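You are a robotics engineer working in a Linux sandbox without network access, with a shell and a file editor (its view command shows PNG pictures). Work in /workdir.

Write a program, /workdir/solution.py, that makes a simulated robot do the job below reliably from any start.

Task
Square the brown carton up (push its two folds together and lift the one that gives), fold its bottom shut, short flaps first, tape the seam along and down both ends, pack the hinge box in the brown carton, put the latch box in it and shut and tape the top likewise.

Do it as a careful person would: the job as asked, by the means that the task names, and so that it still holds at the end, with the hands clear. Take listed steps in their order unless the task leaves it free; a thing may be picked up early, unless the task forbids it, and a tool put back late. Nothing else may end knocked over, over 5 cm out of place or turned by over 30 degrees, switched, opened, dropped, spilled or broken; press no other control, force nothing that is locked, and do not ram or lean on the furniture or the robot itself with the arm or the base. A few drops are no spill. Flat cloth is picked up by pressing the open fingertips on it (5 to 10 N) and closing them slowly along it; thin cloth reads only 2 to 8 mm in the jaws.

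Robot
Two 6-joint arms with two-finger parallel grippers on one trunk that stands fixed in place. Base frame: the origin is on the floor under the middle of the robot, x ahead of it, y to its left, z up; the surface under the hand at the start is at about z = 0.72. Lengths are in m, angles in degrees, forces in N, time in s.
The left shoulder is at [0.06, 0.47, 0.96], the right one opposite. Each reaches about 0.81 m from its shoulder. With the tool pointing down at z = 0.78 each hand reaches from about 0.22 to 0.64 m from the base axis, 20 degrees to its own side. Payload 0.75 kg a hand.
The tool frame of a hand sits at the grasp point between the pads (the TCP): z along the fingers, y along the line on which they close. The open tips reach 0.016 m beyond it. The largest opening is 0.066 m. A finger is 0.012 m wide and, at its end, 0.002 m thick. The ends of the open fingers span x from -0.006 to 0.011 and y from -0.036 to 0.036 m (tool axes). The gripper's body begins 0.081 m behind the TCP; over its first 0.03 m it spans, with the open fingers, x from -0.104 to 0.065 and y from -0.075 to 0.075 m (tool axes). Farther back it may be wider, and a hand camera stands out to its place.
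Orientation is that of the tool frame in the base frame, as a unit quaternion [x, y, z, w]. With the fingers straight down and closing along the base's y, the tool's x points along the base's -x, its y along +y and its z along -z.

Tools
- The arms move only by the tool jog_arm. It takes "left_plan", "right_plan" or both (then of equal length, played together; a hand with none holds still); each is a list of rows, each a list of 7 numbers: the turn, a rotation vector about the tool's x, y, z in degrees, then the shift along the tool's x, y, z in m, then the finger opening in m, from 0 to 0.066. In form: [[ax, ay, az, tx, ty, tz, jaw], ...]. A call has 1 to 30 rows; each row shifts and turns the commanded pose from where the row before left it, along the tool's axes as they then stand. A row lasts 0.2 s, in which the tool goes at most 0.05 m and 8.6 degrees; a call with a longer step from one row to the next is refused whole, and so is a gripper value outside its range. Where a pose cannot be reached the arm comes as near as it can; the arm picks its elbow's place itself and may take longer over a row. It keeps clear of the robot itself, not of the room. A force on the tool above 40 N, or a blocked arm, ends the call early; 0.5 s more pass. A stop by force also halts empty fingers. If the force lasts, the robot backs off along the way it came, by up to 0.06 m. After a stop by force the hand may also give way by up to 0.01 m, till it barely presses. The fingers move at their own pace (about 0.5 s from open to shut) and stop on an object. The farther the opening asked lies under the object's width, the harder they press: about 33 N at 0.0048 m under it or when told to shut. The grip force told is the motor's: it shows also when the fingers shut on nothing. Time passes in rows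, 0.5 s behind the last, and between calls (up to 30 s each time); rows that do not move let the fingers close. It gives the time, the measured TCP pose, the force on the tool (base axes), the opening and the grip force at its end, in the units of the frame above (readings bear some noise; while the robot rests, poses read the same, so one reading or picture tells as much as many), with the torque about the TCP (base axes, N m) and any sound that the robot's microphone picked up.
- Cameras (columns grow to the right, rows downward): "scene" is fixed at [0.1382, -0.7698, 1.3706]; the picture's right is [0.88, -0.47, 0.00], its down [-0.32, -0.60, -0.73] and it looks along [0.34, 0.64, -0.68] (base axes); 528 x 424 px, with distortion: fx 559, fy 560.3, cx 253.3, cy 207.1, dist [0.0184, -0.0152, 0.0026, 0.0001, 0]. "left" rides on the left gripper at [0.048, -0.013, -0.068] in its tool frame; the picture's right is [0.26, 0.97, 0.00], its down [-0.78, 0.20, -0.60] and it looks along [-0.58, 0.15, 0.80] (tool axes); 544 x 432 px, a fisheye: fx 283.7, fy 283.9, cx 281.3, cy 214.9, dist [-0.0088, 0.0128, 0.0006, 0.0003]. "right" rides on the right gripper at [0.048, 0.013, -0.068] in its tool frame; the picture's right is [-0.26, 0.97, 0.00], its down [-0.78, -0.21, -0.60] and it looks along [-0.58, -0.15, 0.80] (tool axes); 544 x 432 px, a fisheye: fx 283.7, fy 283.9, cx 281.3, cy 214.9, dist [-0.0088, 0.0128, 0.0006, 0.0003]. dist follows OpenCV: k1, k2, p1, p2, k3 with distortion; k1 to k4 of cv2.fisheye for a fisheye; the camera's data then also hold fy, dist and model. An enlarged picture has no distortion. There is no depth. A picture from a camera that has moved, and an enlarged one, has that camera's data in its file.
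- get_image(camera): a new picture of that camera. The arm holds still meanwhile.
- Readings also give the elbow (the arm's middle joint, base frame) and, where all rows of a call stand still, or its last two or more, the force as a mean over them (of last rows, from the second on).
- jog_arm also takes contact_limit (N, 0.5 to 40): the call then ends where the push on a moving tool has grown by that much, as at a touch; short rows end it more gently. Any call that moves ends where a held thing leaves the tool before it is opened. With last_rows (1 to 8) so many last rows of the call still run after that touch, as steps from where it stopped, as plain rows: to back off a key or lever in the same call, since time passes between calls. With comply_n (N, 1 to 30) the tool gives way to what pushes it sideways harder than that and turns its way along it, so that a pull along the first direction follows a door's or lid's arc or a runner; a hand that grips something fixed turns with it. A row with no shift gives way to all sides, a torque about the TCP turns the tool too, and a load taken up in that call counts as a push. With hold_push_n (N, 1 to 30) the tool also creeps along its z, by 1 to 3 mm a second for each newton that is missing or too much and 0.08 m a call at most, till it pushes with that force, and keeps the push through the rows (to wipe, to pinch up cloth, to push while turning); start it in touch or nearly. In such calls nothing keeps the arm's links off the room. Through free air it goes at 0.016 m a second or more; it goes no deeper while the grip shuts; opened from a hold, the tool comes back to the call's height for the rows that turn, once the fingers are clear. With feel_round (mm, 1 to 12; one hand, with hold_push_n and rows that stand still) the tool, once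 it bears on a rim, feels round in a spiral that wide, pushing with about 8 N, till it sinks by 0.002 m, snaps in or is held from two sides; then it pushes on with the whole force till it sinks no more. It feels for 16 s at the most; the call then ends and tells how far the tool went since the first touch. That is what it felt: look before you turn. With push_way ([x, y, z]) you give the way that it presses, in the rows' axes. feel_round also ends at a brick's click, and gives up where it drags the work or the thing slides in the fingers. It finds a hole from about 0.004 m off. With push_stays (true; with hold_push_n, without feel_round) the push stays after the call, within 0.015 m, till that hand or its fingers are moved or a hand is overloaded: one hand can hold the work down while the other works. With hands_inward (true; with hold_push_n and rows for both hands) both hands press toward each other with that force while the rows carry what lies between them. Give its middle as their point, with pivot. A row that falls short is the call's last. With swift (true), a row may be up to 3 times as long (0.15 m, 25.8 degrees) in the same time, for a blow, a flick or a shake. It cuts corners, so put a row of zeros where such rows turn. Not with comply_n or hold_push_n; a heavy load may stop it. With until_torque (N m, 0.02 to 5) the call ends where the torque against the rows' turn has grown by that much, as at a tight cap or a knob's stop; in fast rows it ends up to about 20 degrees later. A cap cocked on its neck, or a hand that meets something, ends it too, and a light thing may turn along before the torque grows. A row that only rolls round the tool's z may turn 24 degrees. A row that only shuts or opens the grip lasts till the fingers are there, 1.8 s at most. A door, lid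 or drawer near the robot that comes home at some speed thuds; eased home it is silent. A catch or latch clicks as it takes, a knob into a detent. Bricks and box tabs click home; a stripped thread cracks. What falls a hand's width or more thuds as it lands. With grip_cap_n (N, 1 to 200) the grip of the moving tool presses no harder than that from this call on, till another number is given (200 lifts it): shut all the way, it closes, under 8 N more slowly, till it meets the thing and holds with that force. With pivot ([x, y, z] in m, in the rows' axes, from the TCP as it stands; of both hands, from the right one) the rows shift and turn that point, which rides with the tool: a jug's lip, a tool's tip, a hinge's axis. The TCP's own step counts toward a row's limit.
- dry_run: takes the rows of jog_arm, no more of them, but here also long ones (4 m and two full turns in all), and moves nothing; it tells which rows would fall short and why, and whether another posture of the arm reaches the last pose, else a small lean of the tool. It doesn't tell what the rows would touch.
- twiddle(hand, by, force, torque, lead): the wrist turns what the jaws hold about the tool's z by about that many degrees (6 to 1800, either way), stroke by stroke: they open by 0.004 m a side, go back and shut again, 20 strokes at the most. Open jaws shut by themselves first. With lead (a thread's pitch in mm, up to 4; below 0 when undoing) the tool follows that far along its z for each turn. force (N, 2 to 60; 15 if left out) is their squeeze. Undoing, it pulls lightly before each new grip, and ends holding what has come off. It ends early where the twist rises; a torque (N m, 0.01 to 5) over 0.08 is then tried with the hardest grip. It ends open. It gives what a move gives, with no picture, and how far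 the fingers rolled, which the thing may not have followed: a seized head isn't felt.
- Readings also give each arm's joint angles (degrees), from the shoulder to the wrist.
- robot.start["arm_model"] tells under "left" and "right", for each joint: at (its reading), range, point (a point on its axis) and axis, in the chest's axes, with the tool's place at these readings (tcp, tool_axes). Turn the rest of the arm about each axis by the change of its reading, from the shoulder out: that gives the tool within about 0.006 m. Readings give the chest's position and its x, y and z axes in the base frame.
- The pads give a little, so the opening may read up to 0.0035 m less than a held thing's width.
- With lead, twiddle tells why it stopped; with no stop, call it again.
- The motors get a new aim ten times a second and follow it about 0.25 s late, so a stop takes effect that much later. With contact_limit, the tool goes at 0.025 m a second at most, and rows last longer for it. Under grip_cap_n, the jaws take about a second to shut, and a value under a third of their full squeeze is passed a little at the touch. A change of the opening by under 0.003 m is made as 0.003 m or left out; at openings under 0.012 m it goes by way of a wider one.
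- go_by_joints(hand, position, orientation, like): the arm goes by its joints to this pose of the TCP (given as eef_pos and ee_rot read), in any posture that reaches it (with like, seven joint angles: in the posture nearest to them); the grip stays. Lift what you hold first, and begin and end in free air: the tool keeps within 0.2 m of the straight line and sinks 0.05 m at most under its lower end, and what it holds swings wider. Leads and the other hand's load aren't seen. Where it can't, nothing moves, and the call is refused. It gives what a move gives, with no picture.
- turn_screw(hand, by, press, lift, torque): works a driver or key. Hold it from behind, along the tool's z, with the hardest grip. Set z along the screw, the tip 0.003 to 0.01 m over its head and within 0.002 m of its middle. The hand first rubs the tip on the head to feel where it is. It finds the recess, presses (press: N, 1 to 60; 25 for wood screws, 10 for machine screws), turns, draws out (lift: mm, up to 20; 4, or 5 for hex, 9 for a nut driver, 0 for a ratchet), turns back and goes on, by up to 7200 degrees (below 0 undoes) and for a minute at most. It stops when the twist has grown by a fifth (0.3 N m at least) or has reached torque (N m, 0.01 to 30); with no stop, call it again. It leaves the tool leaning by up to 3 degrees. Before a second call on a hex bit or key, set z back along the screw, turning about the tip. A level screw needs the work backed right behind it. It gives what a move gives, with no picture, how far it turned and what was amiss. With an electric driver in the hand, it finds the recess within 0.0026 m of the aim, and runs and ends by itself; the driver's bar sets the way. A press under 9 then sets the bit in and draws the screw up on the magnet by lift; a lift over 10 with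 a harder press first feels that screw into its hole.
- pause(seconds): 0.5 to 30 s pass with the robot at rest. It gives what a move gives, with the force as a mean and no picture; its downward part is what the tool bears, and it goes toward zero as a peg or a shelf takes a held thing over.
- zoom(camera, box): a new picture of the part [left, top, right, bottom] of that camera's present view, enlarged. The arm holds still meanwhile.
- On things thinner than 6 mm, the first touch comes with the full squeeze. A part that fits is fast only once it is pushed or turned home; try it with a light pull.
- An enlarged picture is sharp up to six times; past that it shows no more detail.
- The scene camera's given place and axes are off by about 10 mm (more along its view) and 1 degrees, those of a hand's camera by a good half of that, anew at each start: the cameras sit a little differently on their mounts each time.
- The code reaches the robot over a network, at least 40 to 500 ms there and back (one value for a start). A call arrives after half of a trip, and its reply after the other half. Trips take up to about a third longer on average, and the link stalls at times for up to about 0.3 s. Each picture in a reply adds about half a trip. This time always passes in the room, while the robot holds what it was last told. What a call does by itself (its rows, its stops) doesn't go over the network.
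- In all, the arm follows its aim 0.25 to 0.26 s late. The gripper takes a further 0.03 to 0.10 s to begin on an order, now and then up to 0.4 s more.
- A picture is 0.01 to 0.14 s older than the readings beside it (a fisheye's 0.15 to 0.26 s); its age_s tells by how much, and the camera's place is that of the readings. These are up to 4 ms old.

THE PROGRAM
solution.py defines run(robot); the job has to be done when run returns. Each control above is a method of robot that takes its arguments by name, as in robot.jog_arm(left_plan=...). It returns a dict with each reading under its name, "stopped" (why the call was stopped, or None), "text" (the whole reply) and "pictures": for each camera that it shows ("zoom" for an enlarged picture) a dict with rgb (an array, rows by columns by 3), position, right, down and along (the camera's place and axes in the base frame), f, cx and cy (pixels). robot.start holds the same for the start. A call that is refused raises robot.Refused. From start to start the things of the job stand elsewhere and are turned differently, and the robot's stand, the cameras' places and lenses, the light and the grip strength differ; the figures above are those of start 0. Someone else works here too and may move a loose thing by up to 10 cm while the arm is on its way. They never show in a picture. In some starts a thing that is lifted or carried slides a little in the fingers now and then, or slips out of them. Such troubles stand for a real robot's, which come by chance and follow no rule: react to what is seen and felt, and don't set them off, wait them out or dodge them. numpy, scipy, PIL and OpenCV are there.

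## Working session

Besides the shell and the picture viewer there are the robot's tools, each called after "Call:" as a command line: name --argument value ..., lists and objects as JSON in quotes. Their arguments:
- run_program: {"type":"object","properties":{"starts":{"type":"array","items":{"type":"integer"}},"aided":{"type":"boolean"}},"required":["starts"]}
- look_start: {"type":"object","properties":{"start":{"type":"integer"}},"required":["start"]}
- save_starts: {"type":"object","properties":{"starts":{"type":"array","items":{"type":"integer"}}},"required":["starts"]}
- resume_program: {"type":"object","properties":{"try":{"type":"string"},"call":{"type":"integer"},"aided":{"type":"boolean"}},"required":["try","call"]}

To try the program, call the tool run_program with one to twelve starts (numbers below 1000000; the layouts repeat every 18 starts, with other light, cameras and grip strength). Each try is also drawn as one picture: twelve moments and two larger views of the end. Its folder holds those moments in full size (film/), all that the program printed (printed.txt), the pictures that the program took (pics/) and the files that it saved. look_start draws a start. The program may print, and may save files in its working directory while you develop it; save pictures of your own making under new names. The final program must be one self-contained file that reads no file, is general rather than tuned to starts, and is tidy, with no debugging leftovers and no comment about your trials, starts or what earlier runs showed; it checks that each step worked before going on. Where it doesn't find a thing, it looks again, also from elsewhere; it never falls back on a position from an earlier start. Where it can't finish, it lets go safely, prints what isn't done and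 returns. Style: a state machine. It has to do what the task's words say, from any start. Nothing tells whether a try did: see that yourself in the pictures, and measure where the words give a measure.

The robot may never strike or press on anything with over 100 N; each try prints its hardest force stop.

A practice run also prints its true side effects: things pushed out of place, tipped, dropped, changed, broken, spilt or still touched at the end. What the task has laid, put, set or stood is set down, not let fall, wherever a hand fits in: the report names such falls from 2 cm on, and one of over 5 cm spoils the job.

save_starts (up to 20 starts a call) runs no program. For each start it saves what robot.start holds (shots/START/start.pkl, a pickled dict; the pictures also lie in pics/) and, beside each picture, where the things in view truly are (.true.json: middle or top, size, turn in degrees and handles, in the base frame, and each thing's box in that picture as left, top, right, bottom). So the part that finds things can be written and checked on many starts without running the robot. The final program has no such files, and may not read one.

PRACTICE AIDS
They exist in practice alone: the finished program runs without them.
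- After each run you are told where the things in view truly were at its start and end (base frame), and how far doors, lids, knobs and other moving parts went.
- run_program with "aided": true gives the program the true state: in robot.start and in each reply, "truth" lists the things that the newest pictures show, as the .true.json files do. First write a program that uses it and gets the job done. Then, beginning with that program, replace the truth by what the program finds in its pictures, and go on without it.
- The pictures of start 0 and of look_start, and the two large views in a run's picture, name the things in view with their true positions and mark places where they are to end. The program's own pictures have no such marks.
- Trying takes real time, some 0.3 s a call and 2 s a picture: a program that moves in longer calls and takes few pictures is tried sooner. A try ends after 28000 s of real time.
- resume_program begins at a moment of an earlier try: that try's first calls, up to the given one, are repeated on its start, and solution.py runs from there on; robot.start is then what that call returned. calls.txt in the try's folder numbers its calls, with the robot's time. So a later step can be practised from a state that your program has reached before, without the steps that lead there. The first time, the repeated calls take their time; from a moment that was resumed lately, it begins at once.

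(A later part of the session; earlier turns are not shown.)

View /tmp/a.png

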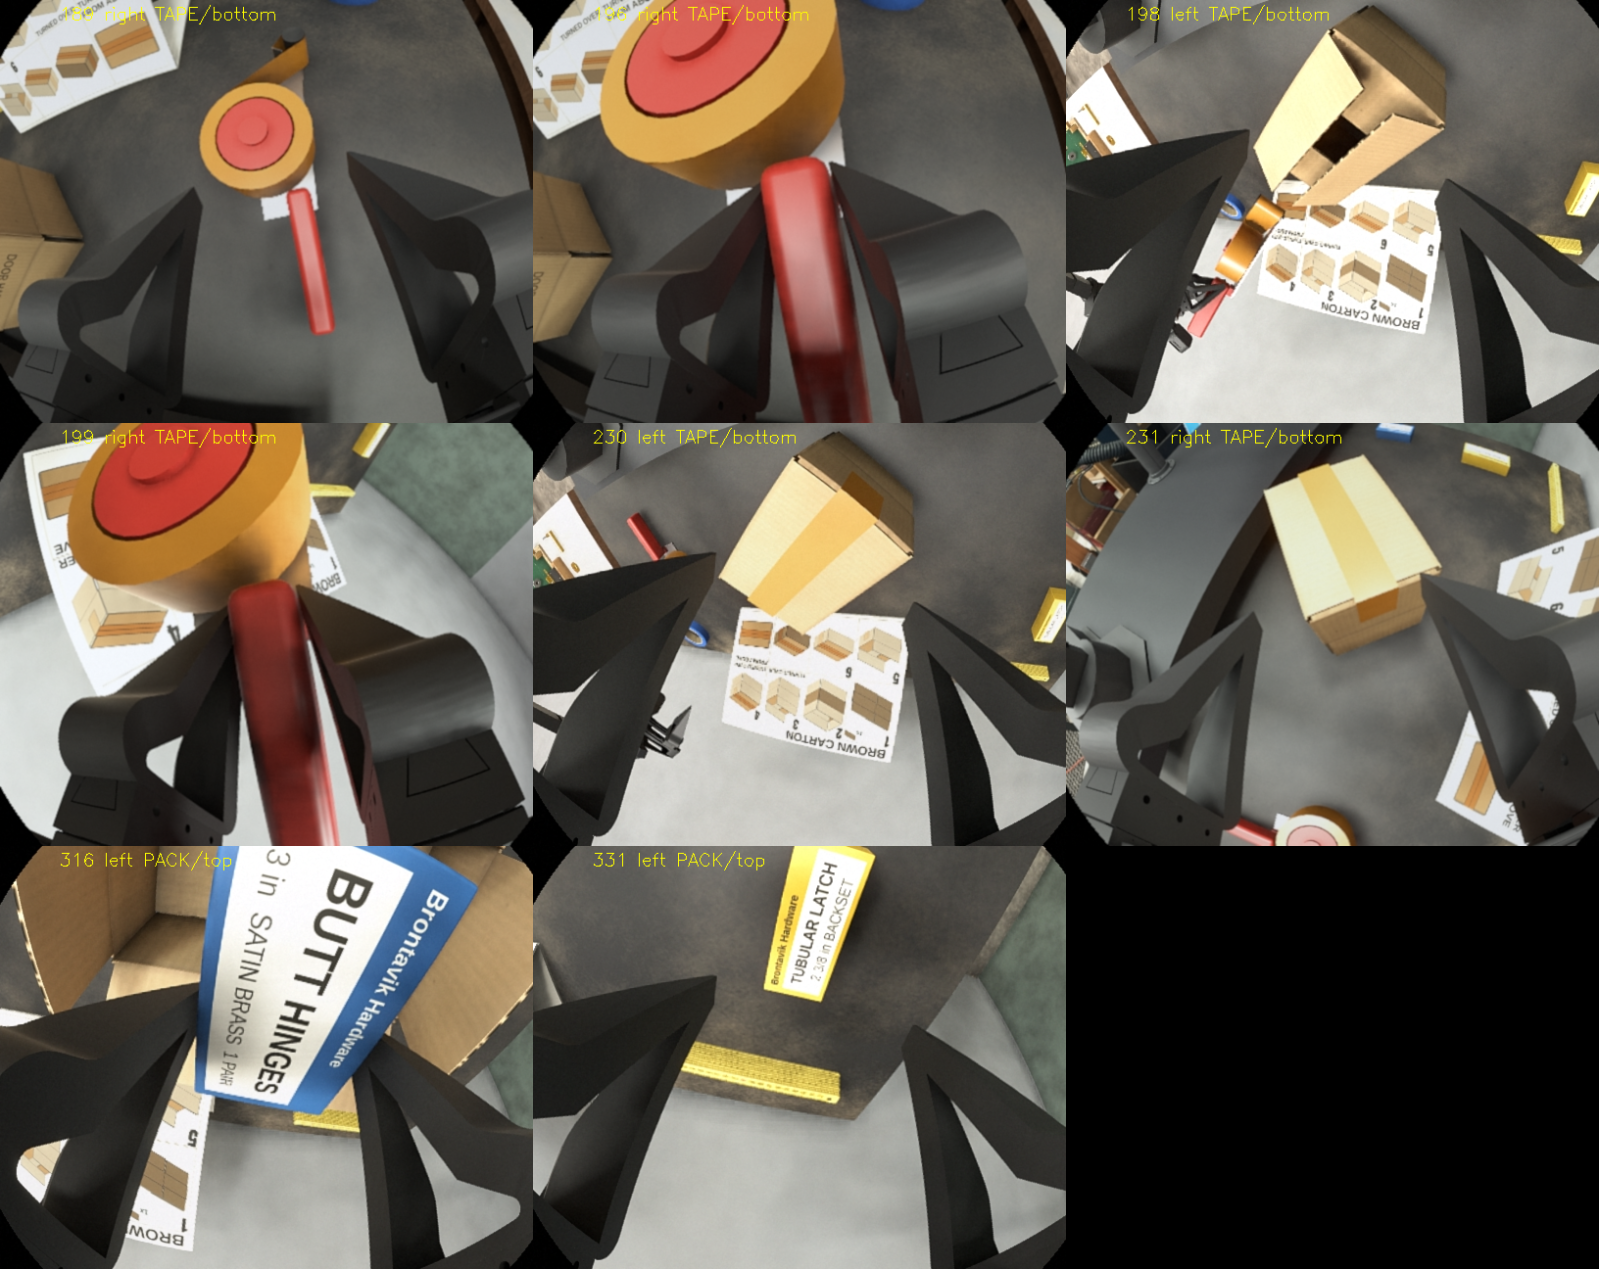

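```bash
cd /workdir/fin; cat m1_geom.py m2_arms.py m3_view.py
```

```text
"""Sets up a flat carton, shuts and tapes its bottom, packs two boxes in it, and shuts and tapes its top.

Lengths are in metres, angles in degrees and forces in newtons. A pose is a 4 x 4 matrix in the base frame.
"""
import itertools
import math
from collections import Counter
from dataclasses import dataclass, replace
from enum import Enum

import cv2
import numpy as np
from scipy.ndimage import map_coordinates
from scipy.spatial.transform import Rotation


class StepFailed(Exception):
    """A step did not do what it should; it may be tried again."""


# ---------------------------------------------------------------- geometry

TABLE = 0.72
UP = np.array([0.0, 0.0, 1.0])


def unit(v):
    v = np.asarray(v, float)
    return v / np.maximum(np.linalg.norm(v, axis=-1, keepdims=True), 1e-12)


def sin(angle):
    return math.sin(math.radians(angle))


def cos(angle):
    return math.cos(math.radians(angle))


def wrap(angle, period=360.0):
    return (angle + period / 2) % period - period / 2


def rx(angle):
    c, s = cos(angle), sin(angle)
    return np.array([[1, 0, 0], [0, c, -s], [0, s, c]])


def ry(angle):
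    c, s = cos(angle), sin(angle)
    return np.array([[c, 0, s], [0, 1, 0], [-s, 0, c]])


def rz(angle):
    c, s = cos(angle), sin(angle)
    return np.array([[c, -s, 0], [s, c, 0], [0, 0, 1]])


def turned(vector):
    return Rotation.from_rotvec(vector, degrees=True).as_matrix()


def turn_of(axes):
    return Rotation.from_matrix(axes).as_rotvec(degrees=True)


def pose(point=(0, 0, 0), axes=np.eye(3)):
    result = np.eye(4)
    result[:3, :3], result[:3, 3] = axes, point
    return result


def on_table(place):
    """The frame of a place (x, y, heading) on the table."""
    return pose([place[0], place[1], TABLE], rz(place[2]))


def inverse(frame):
    return pose(-frame[:3, :3].T @ frame[:3, 3], frame[:3, :3].T)


def apply(frame, points):
    return np.asarray(points, float) @ frame[:3, :3].T + frame[:3, 3]


def shifted(frame, by):
    return pose(frame[:3, 3] + by, frame[:3, :3])


def raised(frame, by):
    return shifted(frame, UP * by)


def backed(frame, by):
    """A hand's pose drawn back along its fingers."""
    return frame @ pose([0, 0, -by])


def blend(a, b, share):
    return pose(a[:3, 3] + (b[:3, 3] - a[:3, 3]) * share,
                a[:3, :3] @ turned(turn_of(a[:3, :3].T @ b[:3, :3]) * share))


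def apart(a, b):
    """The distance and the angle between two poses."""
    cosine = (np.trace(a[:3, :3].T @ b[:3, :3]) - 1) / 2
    return np.array([np.linalg.norm(b[:3, 3] - a[:3, 3]), math.degrees(math.acos(min(1, max(-1, cosine))))])


def near(place, other, distance, angle):
    return math.dist(place[:2], other[:2]) < distance and abs(wrap(place[2] - other[2])) < angle


def pointing(z, y):
    """Hand axes with the fingers along z, closing as nearly along y as can be."""
    z = unit(z)
    x = unit(np.cross(y, z))
    return np.column_stack([x, np.cross(z, x), z])


# ---------------------------------------------------------------- kinematics

SIDE = {'left': 1, 'right': -1}
LIMITS = np.array([[-175, 175], [-104, 70], [2, 178], [-175, 175], [-105, 126], [-175, 175]], float)
UPPER_ARM, FOREARM, HAND, CRANK = 0.30594, 0.3, 0.1997, 11.31
FLANGE = ry(90)
DOWN = pointing([0, 0, -1], [0, 1, 0])
TIP = (0.0025, 0, 0.016)
OPEN, SHUT = 0.066, 0.0


def at(point, axes, spot=TIP):
    """The pose with these axes that brings a spot of the hand, by default the fingertips, to the point."""
    return pose(np.asarray(point, float) - axes @ spot, axes)


def shoulder(hand):
    return np.array([0.06, 0.47 * SIDE[hand], 0.96])


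def chain(hand, q):
    """The frames after each of the six joints, and that of the tool."""
    s = SIDE[hand]
    frames = [pose(shoulder(hand), rz(-s * q[0]))]
    for point, axes in (([0, 0, 0], ry(q[1])), ([0.06, 0, 0.3], ry(q[2] - 90)), ([0.2, 0, 0], rx(-s * q[3])),
                        ([0.1, 0, 0], ry(q[4])), ([0.1047, 0, 0], rx(-s * q[5])), ([HAND - 0.1047, 0, 0], FLANGE)):
        frames.append(frames[-1] @ pose(point, axes))
    return frames


def forward(hand, q):
    return chain(hand, q)[-1]


def stretch(hand, target):
    """From the shoulder to the wrist."""
    return target[:3, 3] - HAND * target[:3, 2] - shoulder(hand)


def joints(hand, target, like=None):
    """Joint angles for a tool pose, elbow up, with the wrist bent forward or as near as can be to other angles."""
    s, wrist = SIDE[hand], stretch(hand, target)
    d = np.linalg.norm(wrist)
    if d > UPPER_ARM + FOREARM - 1e-4:
        raise StepFailed(f'a pose lies out of reach of the {hand} hand')
    heading = math.degrees(math.atan2(wrist[1], wrist[0]))
    at_shoulder = math.degrees(math.acos((UPPER_ARM ** 2 + d * d - FOREARM ** 2) / (2 * UPPER_ARM * d)))
    at_elbow = math.degrees(math.acos((UPPER_ARM ** 2 + FOREARM ** 2 - d * d) / (2 * UPPER_ARM * FOREARM)))
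    lift = math.degrees(math.atan2(math.hypot(*wrist[:2]), wrist[2])) - at_shoulder - CRANK
    elbow = 180 - at_elbow + CRANK
    m = (rz(heading) @ ry(lift + elbow - 90)).T @ target[:3, :3] @ FLANGE.T
    twist, bend, roll = np.degrees([math.atan2(m[1, 0], -m[2, 0]), math.acos(min(1, max(-1, m[0, 0]))),
                                    math.atan2(m[0, 1], m[0, 2])])
    q = np.array([-s * heading, lift, elbow, -s * twist, bend, -s * roll])
    if like is None:
        return q
    postures = [like + wrap(v - like) for v in (q, q * [1, 1, 1, 1, -1, 1] + [0, 0, 0, 180, 0, 180])]
    return min(postures, key=lambda v: np.abs(v - like).sum())


# ---------------------------------------------------------------- the arms

FRICTION = np.array([0.155, 0.45, 0.29, 0.125, 0.25, 0.19])  # degrees by which each joint trails its command
FRICTION_UNDER_LOAD = np.array([0, 0.075, 0.027, 0.125, 0, 0])  # more of that for each N m of weight
SAG = np.array([0, 0.08, -0.03, 0.2, 0.16, 0])  # degrees for each N m of the arm's own weight
SOFTNESS = np.array([0.23, 0.42, 0.18, 0.7, 0.3, 3.0])  # degrees for each N m from outside
NO_FORCE = np.zeros(3)


class Arm:
    """What is known of one arm. Its joint angles and poses are true ones: readings with the known errors undone."""

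    def __init__(self, hand, reply):
        self.hand = hand
        self.offset, self.stand = np.zeros(6), pose()
        self.update(reply)
        self.mount = inverse(self.pose) @ told_pose(reply['pictures'][hand])
        self.jaw = min(self.gap, OPEN)
        self.contact = TIP
        self.weight = (NO_FORCE, TIP)
        self.take_stock()

    def update(self, reply):
        read = pose(reply[f'{self.hand}_eef_pos'], Rotation.from_quat(reply[f'{self.hand}_ee_rot']).as_matrix())
        self.reading = joints(self.hand, read, np.delete(reply[f'{self.hand}_joint angles'], 2))
        self.gap = max(float(reply[f'{self.hand}_finger_gap']), 0.0)

    def take_stock(self):
        """Starts afresh from where the arm stands, as the robot does after a stop."""
        self.goal, self.command = self.q, forward(self.hand, self.reading)
        self.drag, self.push = np.zeros(6), NO_FORCE

    def set_errors(self, offset, stand, mount):
        self.goal = self.goal + offset - self.offset
        self.offset, self.stand, self.mount = offset, stand, mount

    @property
    def q(self):
        return self.reading + self.offset

    @property
    def pose(self):
        return self.stand @ forward(self.hand, self.q)

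    @property
    def aim(self):
        return self.stand @ forward(self.hand, self.goal)

    def joints(self, target):
        return target if target.ndim == 1 else joints(self.hand, inverse(self.stand) @ target)

    def command_for(self, q, push):
        """The command that brings the soft, rubbing joints to q, with the hand pushing as asked."""
        frames, s = chain(self.hand, q), SIDE[self.hand]
        points = np.array([frame[:3, 3] for frame in frames[:6]])
        axes = np.array([frame[:3, k] * sign for frame, k, sign in zip(frames, (2, 1, 1, 0, 1, 0), (-s, 1, 1, -s, 1, -s))])

        def torque(force, point):
            return (np.cross(point - points, force) * axes).sum(1)

        own = (torque(-10 * UP, apply(frames[-1], [0, 0, -0.1])) * [0, 1, 1, 1, 1, 0]
               + torque(-UP, points[4]) * [0, 8, 5, 0, 0, 0] + torque(-UP, points[2]) * [0, 7, 0, 0, 0, 0])
        outer = sum(torque(force, apply(frames[-1], spot)) for force, spot in ((push, self.contact), self.weight))
        lead = self.drag * (FRICTION + np.abs(own) * FRICTION_UNDER_LOAD) - own * SAG + outer * SOFTNESS
        return forward(self.hand, q - self.offset + lead)

    def row(self, q, push):
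        """The row of a plan that leads on to q."""
        self.drag = np.clip(self.drag + (q - self.goal) / 0.25, -1, 1)
        target = self.command_for(q, push)
        target = blend(self.command, target, 1 / max(1, *(apart(self.command, target) / [0.049, 8.5])))
        change = inverse(self.command) @ target
        self.goal, self.command, self.push = q, target, push
        return [*map(float, turn_of(change[:3, :3])), *map(float, change[:3, 3]), float(self.jaw)]

    def between(self, start, end, share, like):
        """Joint angles on the way to a pose (in a straight line) or to other joint angles (by the joints)."""
        if end.ndim == 1:
            return start + (end - start) * share
        return joints(self.hand, blend(forward(self.hand, start), inverse(self.stand) @ end, share), like)


class Arms:
    """Moves the two arms along paths, and takes pictures with their cameras."""

    def __init__(self, robot):
        self.robot = robot
        self.arm = {hand: Arm(hand, robot.start) for hand in SIDE}
        self.heard = ''

    def __getitem__(self, hand):
        return self.arm[hand]

    def call(self, control, **arguments):
        try:
            reply = getattr(self.robot, control)(**arguments)
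        except self.robot.Refused as refusal:
            raise StepFailed(f'the robot refused: {refusal}') from refusal
        if 'left_eef_pos' in reply:
            for arm in self.arm.values():
                arm.update(reply)
        self.heard += ' '.join(line for line in reply['text'].split('\n') if line.startswith('heard'))
        return reply

    def plan(self, paths, step, turn):
        """Joint angles, row by row, that take the hands through their paths in step with each other."""
        rows = {hand: [self[hand].goal] for hand in paths}
        for i in range(max(map(len, paths.values()))):
            legs = {hand: (rows[hand][-1], path[min(i, len(path) - 1)]) for hand, path in paths.items()}
            count = 1
            for hand, leg in legs.items():
                way = [forward(hand, self[hand].between(*leg, share, leg[0])) for share in np.linspace(0, 1, 7)]
                count = max(count, *(math.ceil(max(6 * apart(a, b) / [step, turn]) - 1e-6) for a, b in zip(way, way[1:])))
            for hand, leg in legs.items():
                for j in range(1, count + 1):
                    rows[hand].append(self[hand].between(*leg, j / count, rows[hand][-1]))
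        for hand, angles in rows.items():
            readings = np.array(angles) - self[hand].offset
            if (readings < LIMITS[:, 0]).any() or (readings > LIMITS[:, 1]).any():
                raise StepFailed(f'a path leads beyond a joint limit of the {hand} arm')
        return {hand: angles[1:] for hand, angles in rows.items()}

    def move(self, paths=None, jaw=None, push=None, step=0.03, turn=7.0, hold=0, free=False):
        """Moves the hands through their paths: lists of poses or of joint angles.

        The push of a hand grows evenly to the given force. free says that the path ends in free air, so that the
        place where the arm comes to rest tells what the command has to make up for.
        """
        paths, jaw, push = dict(paths or {}), jaw or {}, push or {}
        for hand in (*jaw, *push):
            paths.setdefault(hand, [self[hand].goal])
        rows = self.plan(paths, step, turn)
        moving = len(next(iter(rows.values())))
        pushes = {hand: (self[hand].push, np.asarray(push.get(hand, self[hand].push), float)) for hand in rows}
        for hand, opening in jaw.items():
            self[hand].jaw = opening
        for first in range(0, moving + hold, 30):
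            plans = {}
            for hand, angles in rows.items():
                before, after = pushes[hand]
                indices = [min(i, moving - 1) for i in range(first, min(first + 30, moving + hold))]
                plans[f'{hand}_plan'] = [self[hand].row(angles[i], before + (after - before) * (i + 1) / moving)
                                         for i in indices]
            reply = self.call('jog_arm', **plans)
            if reply['stopped']:
                for hand in rows:
                    self[hand].take_stock()
                raise StepFailed(f'the arm was stopped: {reply["stopped"]}')
        if free:
            for arm in map(self.arm.get, rows):
                arm.command = blend(arm.command, arm.command_for(arm.q, arm.push), 0.6)

    def swing(self, paths, **how):
        """Moves the hands through free air by their joints."""
        self.move({hand: [self[hand].joints(end) for end in path] for hand, path in paths.items()},
                  **{'step': 0.04, 'turn': 8.0, 'free': True, **how})

    def settle(self, *hands):
        """Makes up for what the hands, in free air, lack of their aim."""
        goals = {hand: [self[hand].goal] for hand in hands}
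        for arm in map(self.arm.get, hands):
            arm.goal = arm.q + 0.15 * (arm.goal - arm.q)
            arm.command = arm.command_for(arm.goal, arm.push)
        self.move(goals, hold=1)

    def pause(self, seconds):
        self.call('pause', seconds=seconds)

    def picture(self, hand):
        picture = self.call('get_image', camera=hand)['pictures'][hand]
        arm = self[hand]
        return View(hand, picture, arm.reading, arm.pose, arm.mount, arm.gap)


# ---------------------------------------------------------------- pictures

def told_pose(picture):
    u, _, v = np.linalg.svd(np.column_stack([picture['right'], picture['down'], picture['along']]))
    return pose(picture['position'], u @ v)


def pierced(origin, rays, solids):
    """How far along each ray it enters the nearest solid (infinity if none). A solid is six planes: n.p <= d."""
    rate = np.einsum('rk,spk->rsp', rays, solids[..., :3]) + 1e-12
    crossing = (solids[..., 3] - solids[..., :3] @ origin) / rate
    enter = np.where(rate < 0, crossing, 0).max(-1)
    leave = np.where(rate > 0, crossing, np.inf).min(-1)
    return np.where(enter < leave, enter, np.inf).min(-1)


def fingers(gap, margin=0.004):
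    """The two fingers as solids in the tool frame."""
    return np.array([[[0, 0, 1, 0.016 + margin], [0, 0, -1, 0.09], [1, 0, 0.2, 0.014 + margin],
                      [-1, 0, 0.24, 0.01 + margin], [0, -s, 0, -gap / 2 + margin], [0, s, 0.5, gap / 2 + 0.011 + margin]]
                     for s in (1, -1)])


class View:
    """A picture of a hand's fisheye camera, with the joint readings at which it was taken."""

    def __init__(self, hand, picture, reading, tool, mount, gap):
        self.hand, self.reading, self.tool, self.mount, self.gap = hand, reading, tool, mount, gap
        self.rgb = np.asarray(picture['rgb'])
        self.focal = np.array([picture['f'], picture['fy']])
        self.centre = np.array([picture['cx'], picture['cy']])
        self.bend = np.array(picture['dist'], float)
        self.layers = {}

    @property
    def pose(self):
        return self.tool @ self.mount

    def widening(self, angle):
        k, square = self.bend, angle * angle
        return 1 + square * (k[0] + square * (k[1] + square * (k[2] + square * k[3])))

    def pixels(self, points, camera=None):
        local = apply(inverse(self.pose if camera is None else camera), points)
        across = np.maximum(np.hypot(local[..., 0], local[..., 1]), 1e-9)
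        angle = np.arctan2(across, local[..., 2])
        return local[..., :2] * (angle * self.widening(angle) / across)[..., None] * self.focal + self.centre

    def on_level(self, pixel, z):
        """Where the ray of a pixel meets a level plane."""
        plane = (np.asarray(pixel, float) - self.centre) / self.focal
        angle = np.linalg.norm(plane) / self.widening(np.linalg.norm(plane))
        ray = self.pose[:3, :3] @ [*unit(plane) * math.sin(angle), math.cos(angle)]
        return self.pose[:3, 3] + ray * (z - self.pose[2, 3]) / min(ray[2], -1e-3)

    def shows(self, points):
        """Which points lie in the picture and are not behind the fingers."""
        pixels = self.pixels(points)
        inside = ((pixels > 4) & (pixels < np.array(self.rgb.shape[1::-1]) - 5)).all(-1)
        inside &= np.linalg.norm(pixels - self.centre, axis=-1) < 1.02 * self.focal[0]
        rays = apply(inverse(self.tool), points) - self.mount[:3, 3]
        return inside & (pierced(self.mount[:3, 3], rays, fingers(self.gap)) > 1)
```

```bash
cd /workdir/fin; cat m4_shape.py m5_fit.py m6_views.py
```

```text
# ---------------------------------------------------------------- shapes of the things
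# A shape is a list of blocks, each a pose and three half sizes.

CARD = 0.0035
LONG, SHORT = 0.11, 0.075  # half the inner length and width of the carton
LONG_HINGE, SHORT_HINGE = 0.0455, 0.042  # from the middle of a wall to the hinges of its flaps
FLAP = 0.076
FLAT, SQUARE = 2.0, 90.0  # the angle between two walls
UPRIGHT, FOLDED = (0, 0, 0, 0), (90, 90, 90, 90)


def carton(frame, shear, upper=UPRIGHT, lower=UPRIGHT):
    """x runs along the seam, z through the tube. The flaps, at +x, -x, +y and -y, turn inward from 0."""
    across = np.array([-cos(shear), sin(shear), 0])
    length = np.array([1.0, 0, 0])
    walls = ((length * LONG, across, SHORT, SHORT_HINGE), (-length * LONG, -across, SHORT, SHORT_HINGE),
             (across * SHORT, -length, LONG, LONG_HINGE), (-across * SHORT, length, LONG, LONG_HINGE))
    blocks = []
    for (middle, along, half, hinge), *angles in zip(walls, upper, lower):
        inward = np.cross(UP, along)
        wall = frame @ pose(middle - inward * CARD / 2, np.column_stack([along, inward, UP]))
        blocks.append((wall, (half, CARD / 2, hinge)))
        for end, angle in zip((1, -1), angles):
            flap = wall @ pose([0, 0, end * hinge], rx(-end * angle)) @ pose([0, 0, end * FLAP / 2])
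            blocks.append((flap, (half - 0.003, CARD / 2, FLAP / 2)))
    return blocks


def lying(values):
    """The carton on a long wall: x, y, heading, shear."""
    return carton(on_table(values) @ pose([0, 0, CARD + SHORT * sin(values[3])], rx(90)), values[3])


def flat(values):
    return lying([*values[:3], FLAT])


ON_SIDE, ON_FLAPS, ON_BOTTOM = SHORT + CARD, LONG_HINGE + FLAP, LONG_HINGE + CARD / 2  # heights of the carton's middle


@dataclass(frozen=True)
class Carton:
    """The squared carton as it was seen, or as it is expected after a step. The angles are those of its upper flaps."""
    place: tuple
    height: float
    shear: float = SQUARE
    shorts: tuple = (0, 0)
    longs: tuple = (0, 0)
    seen: bool = False

    @property
    def mouth(self):
        return raised(on_table(self.place), self.height + SHORT_HINGE)

    @property
    def values(self):
        return np.array([*self.place, self.shear, *self.shorts, *self.longs], float)

    def shape(self, values):
        if self.height == ON_SIDE:
            return lying(values[:4])
        lower = UPRIGHT if self.height == ON_FLAPS else FOLDED
        return carton(raised(on_table(values), self.height), values[3], values[4:], lower)


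def gun_parts(frame):
    """The red parts of the tape gun, the hub of its roll and its handle. x runs from the handle to the roller."""
    hub = [(frame @ pose([0.0355, 0.009, 0.0255], rz(angle)), (0.036, 0.0072, 1e-4)) for angle in np.arange(8) * 22.5]
    return hub + [(frame @ pose([-0.0885, -0.017, 0.001]), (0.063, 0.0105, 0.014))]


def gun_frame(place):
    return raised(on_table(place), 0.029)


@dataclass(frozen=True)
class Thing:
    """Something that lies on the table, and looks the same again when turned by its period."""
    name: str
    colour: str
    size: tuple
    period: int = 180

    def shape(self, place):
        if self == GUN:
            return gun_parts(gun_frame(place))
        return [(raised(on_table(place), self.size[2] / 2), np.array(self.size) / 2)]


HINGE_BOX = Thing('hinge box', 'blue', (0.09, 0.048, 0.028))
LATCH_BOX = Thing('latch box', 'yellow', (0.115, 0.045, 0.034))
GUN = Thing('tape gun', 'red', (0.307, 0.125, 0.058), 360)


def solids_of(blocks):
    result = np.empty((len(blocks), 6, 4))
    for planes, (frame, half) in zip(result, blocks):
        planes[:, :3] = np.vstack([frame[:3, :3].T, -frame[:3, :3].T])
        planes[:, 3] = planes[:, :3] @ frame[:3, 3] + np.tile(half, 2)
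    return result


@dataclass
class Outline:
    """Points on the edges of a shape that stand against the background, each fixed to one of its blocks."""
    block: np.ndarray
    local: np.ndarray
    outward: np.ndarray

    def __getitem__(self, chosen):
        return Outline(self.block[chosen], self.local[chosen], self.outward[chosen])

    def points(self, blocks):
        frames = np.array([frame for frame, _ in blocks])[self.block]
        return np.einsum('nij,nj->ni', frames[:, :3, :3], self.local) + frames[:, :3, 3]


def outline(blocks, eye, spacing=0.007):
    owner, local, outward = [], [], []
    for index, (frame, half) in enumerate(blocks):
        seen_from = apply(inverse(frame), eye)
        for k in range(3):
            count, i, j = int(2 * half[k] / spacing), (k + 1) % 3, (k + 2) % 3
            for a, b in ((1, 1), (1, -1), (-1, 1), (-1, -1)):
                if count and (a * seen_from[i] > half[i]) != (b * seen_from[j] > half[j]):
                    points = np.zeros((count, 3))
                    points[:, i], points[:, j] = a * half[i], b * half[j]
                    points[:, k] = ((np.arange(count) + 0.5) / count * 2 - 1) * half[k]
                    normal = np.zeros(3)
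                    normal[i], normal[j] = points[0, j] - seen_from[j], seen_from[i] - points[0, i]
                    normal = frame[:3, :3] @ unit(normal) * np.sign(normal @ points[0])
                    owner += [index] * count
                    local.append(points)
                    outward += [normal] * count
    edges = Outline(np.array(owner), np.vstack(local), np.array(outward))
    solids = solids_of(blocks)
    for margin in (0.007, 0.0003):
        edges = edges[np.isinf(pierced(eye, edges.points(blocks) + edges.outward * margin - eye, solids))]
    return edges


# ---------------------------------------------------------------- fitting shapes to pictures

def ramp(value, low, high):
    return np.clip((value - low) / (high - low), 0, 1)


def layer(view, colour):
    """How much each pixel has of a colour, from 0 to 1. Grey things, the table above all, set the white balance."""
    if not view.layers:
        rgb = cv2.GaussianBlur(view.rgb.astype(np.float32), (0, 0), 0.7)
        grey = rgb[(rgb.min(2) > 35) & (rgb.max(2) < 220) & (rgb.min(2) > 0.72 * rgb.max(2))]
        r, g, b = np.moveaxis(rgb * (np.median(grey[:, 1:2] / grey, 0) if len(grey) else 1), 2, 0)

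        def over(one, other):
            return (one - other) / (one + other + 30)

        def filled(tint):
            return cv2.morphologyEx(tint, cv2.MORPH_CLOSE, cv2.getStructuringElement(cv2.MORPH_ELLIPSE, (7, 7)))

        card, blue, white = ramp(over(r, b), 0.06, 0.16), ramp(over(b, r), 0.1, 0.22), ramp(rgb.max(2), 175, 215)
        by_blue = cv2.dilate(blue, np.ones((31, 31)))
        view.layers = {'bright': (rgb[..., 0] + rgb[..., 1]) / 300,
                       'card': card,
                       'yellow': filled(np.maximum(card, white * (1 - by_blue))),
                       'blue': filled(np.maximum(blue, white * by_blue)),
                       'red': filled(ramp(over(r, g), 0.08, 0.2) * ramp(over(g, b), 0.13, 0.07)),
                       'orange': ramp(over(r, b), 0.36, 0.44) * ramp(over(r, g), 0.1, 0.15)}
    return view.layers[colour]


def lookup(image, pixels, order=1):
    return map_coordinates(image, [pixels[..., 1], pixels[..., 0]], order=order, prefilter=False)


@dataclass
class Match:
    """Where the points of an outline were found in a picture, and how many were looked for."""
    edges: Outline
    pixels: np.ndarray
    normals: np.ndarray
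    sought: int

    def misses(self, view, blocks):
        return ((view.pixels(self.edges.points(blocks)) - self.pixels) * self.normals).sum(1)


def match(view, blocks, colour, radius):
    """Looks across the outline, so many pixels to each side, for the place where the colour ends."""
    edges = outline(blocks, view.pose[:3, 3])
    edges = edges[view.shows(edges.points(blocks))]
    points = edges.points(blocks)
    pixels = view.pixels(points)
    normals = unit(view.pixels(points + edges.outward * 1e-3) - pixels)
    steps = np.arange(-radius - 2, radius + 2.1, 0.5)
    profile = lookup(layer(view, colour), pixels[:, None] + normals[:, None] * steps[:, None])
    drop, steps = profile[:, :-6] - profile[:, 6:], steps[3:-3]
    best = 1 + np.argmax((drop * (1 - 0.3 * np.abs(steps) / radius))[:, 1:-1], 1)
    before, peak, after = (drop[np.arange(len(best)), best + i] for i in (-1, 0, 1))
    along = steps[best] + 0.25 * np.clip((before - after) / np.minimum(before - 2 * peak + after, -1e-6), -1, 1)
    found = peak > 0.3
    return Match(edges[found], (pixels + normals * along[:, None])[found], normals[found], len(found))


def solve(misses, values, expected, spread, tolerance):
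    """One robust least-squares step; the values are drawn toward the expected ones as their spread allows."""
    now, step = misses(values), np.zeros(len(values))
    slope = np.column_stack([(misses(values + 1e-3 * nudge) - now) / 1e-3 for nudge in np.diag(spread)])
    for scale in tolerance * np.array([4, 2, 1, 1, 1]):
        weighted = slope.T / (1 + ((now + slope @ step) / scale) ** 2)
        step = -np.linalg.solve(weighted @ slope + np.eye(len(values)), weighted @ now + (values - expected) / spread)
    return values + step * spread


def agreement(view, blocks, colour, radius=2):
    """How many points of the outline lie on an edge in the picture, and how many are in view."""
    found = match(view, blocks, colour, radius)
    return np.array([(np.abs(found.misses(view, blocks)) < radius).sum(), found.sought])


def refine(shape, values, spread, views, colour, radii):
    values = expected = np.array(values, float)
    for radius in radii:
        matches = [match(view, shape(values), colour, radius) for view in views]

        def misses(trial):
            blocks = shape(trial)
            return np.concatenate([found.misses(view, blocks) for view, found in zip(views, matches)])

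        values = solve(misses, values, expected, np.array(spread), max(0.7, radius / 4))
    return values


def contrast(view, blocks, colour, margin, shifts=np.zeros((1, 3))):
    """For each shift of a shape: by how much more the colour shows just inside its outline than just outside."""
    edges = outline(blocks, view.pose[:3, 3])
    edges = edges[::max(1, len(edges.block) // 60)]
    points = edges.points(blocks) + shifts[:, None]
    inner, outer = (lookup(layer(view, colour), view.pixels(points + edges.outward * side), 0) for side in (-margin, margin))
    return (inner - outer).mean(1)


def search(shape, values, views, colour, reach, turn, margin):
    """The best place on a grid within that reach and turn of the given one, and its score."""
    radius = max(np.linalg.norm(frame[:2, 3] - values[:2]) + max(half) for frame, half in shape(values))
    steps = np.linspace(-reach, reach, 2 * math.ceil(reach / margin / 1.3) + 1)
    shifts = np.array([(x, y, 0) for x in steps for y in steps])
    best = (-1, values)
    for by in np.linspace(-turn, turn, 2 * math.ceil(math.radians(turn) * radius / margin / 1.3) + 1):
        trial = np.array(values, float)
        trial[2] += by
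        scores = np.mean([contrast(view, shape(trial), colour, margin, shifts) for view in views], 0)
        trial[:2] += shifts[scores.argmax(), :2]
        if scores.max() > best[0]:
            best = (scores.max(), trial)
    return best


def patches(view, colour, z, count=3):
    """Where the largest patches of a colour would lie at that height, if that is on the table."""
    _, _, sizes, middles = cv2.connectedComponentsWithStats((layer(view, colour) > 0.5).astype(np.uint8))
    points = [view.on_level(middles[1 + i], z) for i in np.argsort(-sizes[1:, 4]) if sizes[1 + i, 4] > 40]
    return [point[:2] for point in points if 0.1 < point[0] < 0.72 and abs(point[1]) < 0.85][:count]


def locate(thing, view, about=None):
    """The place of a thing, sought about a place or else all over the table; None unless the view shows most of it."""
    if about is not None:
        seeds, reach, turn = [about], 0.02, 15
    elif thing == GUN:
        seeds, reach, turn = [(*point, 0) for point in patches(view, 'red', TABLE + 0.05, 2)], 0.1, 180
    else:
        seeds, reach, turn = [(x, y, 0) for x in np.arange(0.22, 0.7, 0.14) for y in np.arange(-0.3, 0.5, 0.14)], 0.07, 90
    found = [search(thing.shape, seed, [view], thing.colour, reach, turn, 0.009) for seed in seeds]
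    for _, place in sorted(found, key=lambda one: -one[0])[:3]:
        _, place = search(thing.shape, place, [view], thing.colour, 0.01, 10, 0.004)
        place = refine(thing.shape, place, [0.02, 0.02, 10], [view], thing.colour, (8, 5, 3))
        blocks = thing.shape(place)
        if agreement(view, blocks, thing.colour, 3)[0] > 0.6 * len(outline(blocks, view.pose[:3, 3]).block):
            return place
    return None


def confirm(view, blocks, colour, name):
    """Makes sure that a thing is still where it was seen."""
    on_edge, in_view = agreement(view, blocks, colour, 9)
    if on_edge < 0.5 * in_view:
        raise StepFailed(f'the {name} is not where it was')


def locate_flat(view, expected):
    score, place = rough_flat(view)
    if score < 0.35:
        raise StepFailed('the flat carton is not in view')
    place[2] = expected[2] + wrap(place[2] - expected[2], 180)
    return refine(flat_faces, place, [0.02, 0.02, 10], [view], 'bright', (8, 5, 3))


def locate_carton(views, expected):
    return expected


# ---------------------------------------------------------------- finding the arms' offsets

def flat_faces(values):
    """The faces of the flat carton that look up; its cut edges are too dark to count."""
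    return [(frame @ pose([0, np.sign(frame[2, 1]) * half[1], 0]), (half[0], 1e-5, half[2])) for frame, half in flat(values)]


def slot_darkness(views, place):
    """The slots between the flaps lie off the middle, and so tell the flat carton's two ends apart."""
    along = np.array([(LONG - SHORT, side * y, 0.0115) for side in (1, -1) for y in np.arange(0.055, 0.115, 0.01)])
    points = apply(on_table(place), along[:, None] + np.arange(-0.008, 0.0081, 0.002)[:, None] * [1, 0, 0])
    dips = [np.ptp(lookup(layer(view, 'bright'), view.pixels(points[view.shows(points[:, 4])])), axis=1) for view in views]
    return np.concatenate(dips).sum()


def rough_flat(view):
    """A score and a place for the flat carton from a single view."""
    for seed in patches(view, 'card', TABLE + 0.01, 1):
        _, place = search(flat_faces, (*seed, 90), [view], 'card', 0.14, 90, 0.02)
        return search(flat_faces, place, [view], 'card', 0.02, 6, 0.008)
    return 0, None


class Calibration:
    """Each arm's joint offsets and the small errors of its stand and its camera, found from views of the flat carton."""

    # For each hand: six offsets, the camera's shift and turn, the stand's shift and tilt. Last: how far light bleeds.
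    SPREAD = [2, 2, 2, 3, 3, 3, 0.004, 0.004, 0.004, 0.5, 0.5, 0.5, 0.002, 0.002, 0.003, 0.4, 0.4] * 2 + [0.5]

    def __init__(self, mounts):
        self.mounts = dict(mounts)
        self.values = np.zeros(len(self.SPREAD))
        self.rounds = []

    def errors(self, hand, values):
        """The joint offsets, the stand's true pose and the camera's true mount."""
        own = values[:34].reshape(2, 17)[list(SIDE).index(hand)]
        stand = pose(shoulder(hand) + own[12:15], turned([*own[15:], 0])) @ pose(-shoulder(hand))
        return own[:6], stand, self.mounts[hand] @ pose(own[6:9], turned(own[9:12]))

    def correct(self, views, values):
        errors = {hand: self.errors(hand, values) for hand in SIDE}
        for view in views:
            offset, stand, view.mount = errors[view.hand]
            view.tool = stand @ forward(view.hand, view.reading + offset)

    def improve(self, rounds, values, tolerance):
        def misses(trial):
            result = []
            for (views, matches), place in zip(rounds, trial[35:].reshape(-1, 3)):
                self.correct(views, trial)
                blocks = flat_faces(place)
                result += [found.misses(view, blocks) + trial[34] for view, found in zip(views, matches)]
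            return np.concatenate(result)

        expected = np.concatenate([np.zeros(35), values[35:]])
        values = solve(misses, values, expected, np.array(self.SPREAD + [0.1, 0.1, 30] * len(rounds)), tolerance)
        self.correct(rounds[-1][0], values)
        return values

    def add(self, views):
        """Takes in views of the flat carton lying in one place, and returns that place."""
        rough = [rough_flat(view) for view in views]
        places = [place for score, place in rough if score > 0.35]
        if len(places) < len(views) / 2:
            raise StepFailed('the flat carton is not in view')
        place = min(places, key=lambda one: sum(math.dist(one[:2], other[:2]) + abs(wrap(one[2] - other[2], 180)) / 300
                                                for other in places))
        guesses = [[*own[:2], place[2] + wrap(own[2] - place[2], 180)] if score > 0.35 else place for score, own in rough]
        matches = [match(view, flat_faces(guess), 'bright', 10) for view, guess in zip(views, guesses)]
        values = np.concatenate([self.values, place])
        for tolerance in (10, 4):
            values = self.improve([*self.rounds, (views, matches)], values, tolerance)
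        for radius in (14, 8, 4, 3, 2):
            if radius == 3 and slot_darkness(views, values[-3:] + [0, 0, 180]) > slot_darkness(views, values[-3:]):
                values[-1] += 180
            matches = [match(view, flat_faces(values[-3:]), 'bright', radius) for view in views]
            values = self.improve([*self.rounds, (views, matches)], values, max(0.6, radius / 4))
        counts = np.array([agreement(view, flat_faces(values[-3:]), 'bright') for view in views])
        if (counts[:, 0] < 0.5 * counts[:, 1]).any():
            raise StepFailed('the views of the flat carton do not agree')
        self.values = values
        self.rounds.append((views, matches))
        return np.array([*values[-3:-1], wrap(values[-1])])


# ---------------------------------------------------------------- where the hands go to look

REST = np.array([13.0, -8, 111, 0, 77, 13])
# Joint angles that differ widely and all show the middle of the table, so that each joint's offset shows by itself.
WIDE_TOUR = {'left': [(25, 45, 50, 40, 105, -30), (30, -25, 150, 95, 45, -25), (15, 35, 85, 75, 90, 90),
                      (75, 10, 95, -15, 30, 145), (75, 15, 120, -100, 35, -5)],
             'right': [(80, 40, 70, -40, 110, -15), (80, 35, 55, -20, 105, 95), (15, 20, 80, 20, 70, 150),
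                       (15, -30, 145, 65, 40, 50), (0, 25, 85, 35, 100, -15)]}
CLOSE_TOUR = {'left': [(45, 40, 60, 0, 85, -40), (0, 15, 110, 65, 95, -65), (40, 40, 45, -5, 100, -140),
                       (70, 10, 125, -85, 30, -10), (80, 40, 65, -30, 60, 70), (45, -20, 140, 100, 20, 85),
                       (-5, 25, 100, 70, 85, 50)],
              'right': [(10, -15, 145, 70, 65, -90), (-5, -40, 135, 40, 60, -95), (35, 40, 50, -5, 105, -125),
                        (70, 0, 140, -105, 40, -90), (75, 10, 115, -35, 50, 55), (60, 45, 45, 10, 90, 120),
                        (20, 40, 80, 65, 95, 70)]}
HAND_CORNERS = np.array([(x, y, z) for xs, ys, z in (((-0.006, 0.011), (-0.036, 0.036), 0.016),
                                                     ((-0.03, 0.02), (-0.075, 0.075), -0.081),
                                                     ((-0.104, 0.065), (-0.03, 0.03), -0.075),
                                                     ((-0.104, 0.035), (-0.03, 0.03), -0.13),
                                                     ((-0.04, 0.04), (-0.04, 0.04), -0.22)) for x in xs for y in ys])
STAND_FRONT, STAND_TOP = 0.168, 0.83  # the plate that carries the arms


def easy_joints(hand, target, longest=0.57):
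    """Joint angles for a pose that is well within the arm's range and clear of its stand, or None."""
    if np.linalg.norm(stretch(hand, target)) > longest:
        return None
    q, corners = joints(hand, target), apply(target, HAND_CORNERS)
    in_range = (np.minimum(q - LIMITS[:, 0], LIMITS[:, 1] - q) > [12, 5, 12, 12, 12, 12]).all() and q[4] > 18
    clear = ((corners[:, 0] > STAND_FRONT + 0.012) | (corners[:, 2] > STAND_TOP + 0.025)).all()
    return q if in_range and clear else None


def viewpoint(hand, mount, target, way, distance):
    """Joint angles at which the camera sees the target along that way, in the part of the picture above the fingers."""
    eye = np.asarray(target) - unit(way) * distance
    tools = [pose(eye, pointing(way, [0.6, 0.8, 0.01]) @ rz(roll) @ rx(-19)) @ inverse(mount) for roll in range(0, 360, 10)]
    choices = [q for q in (easy_joints(hand, tool) for tool in tools) if q is not None]
    if not choices:
        raise StepFailed(f'the {hand} camera cannot be brought to a viewpoint')
    return min(choices, key=lambda q: np.linalg.norm(q - REST))
```

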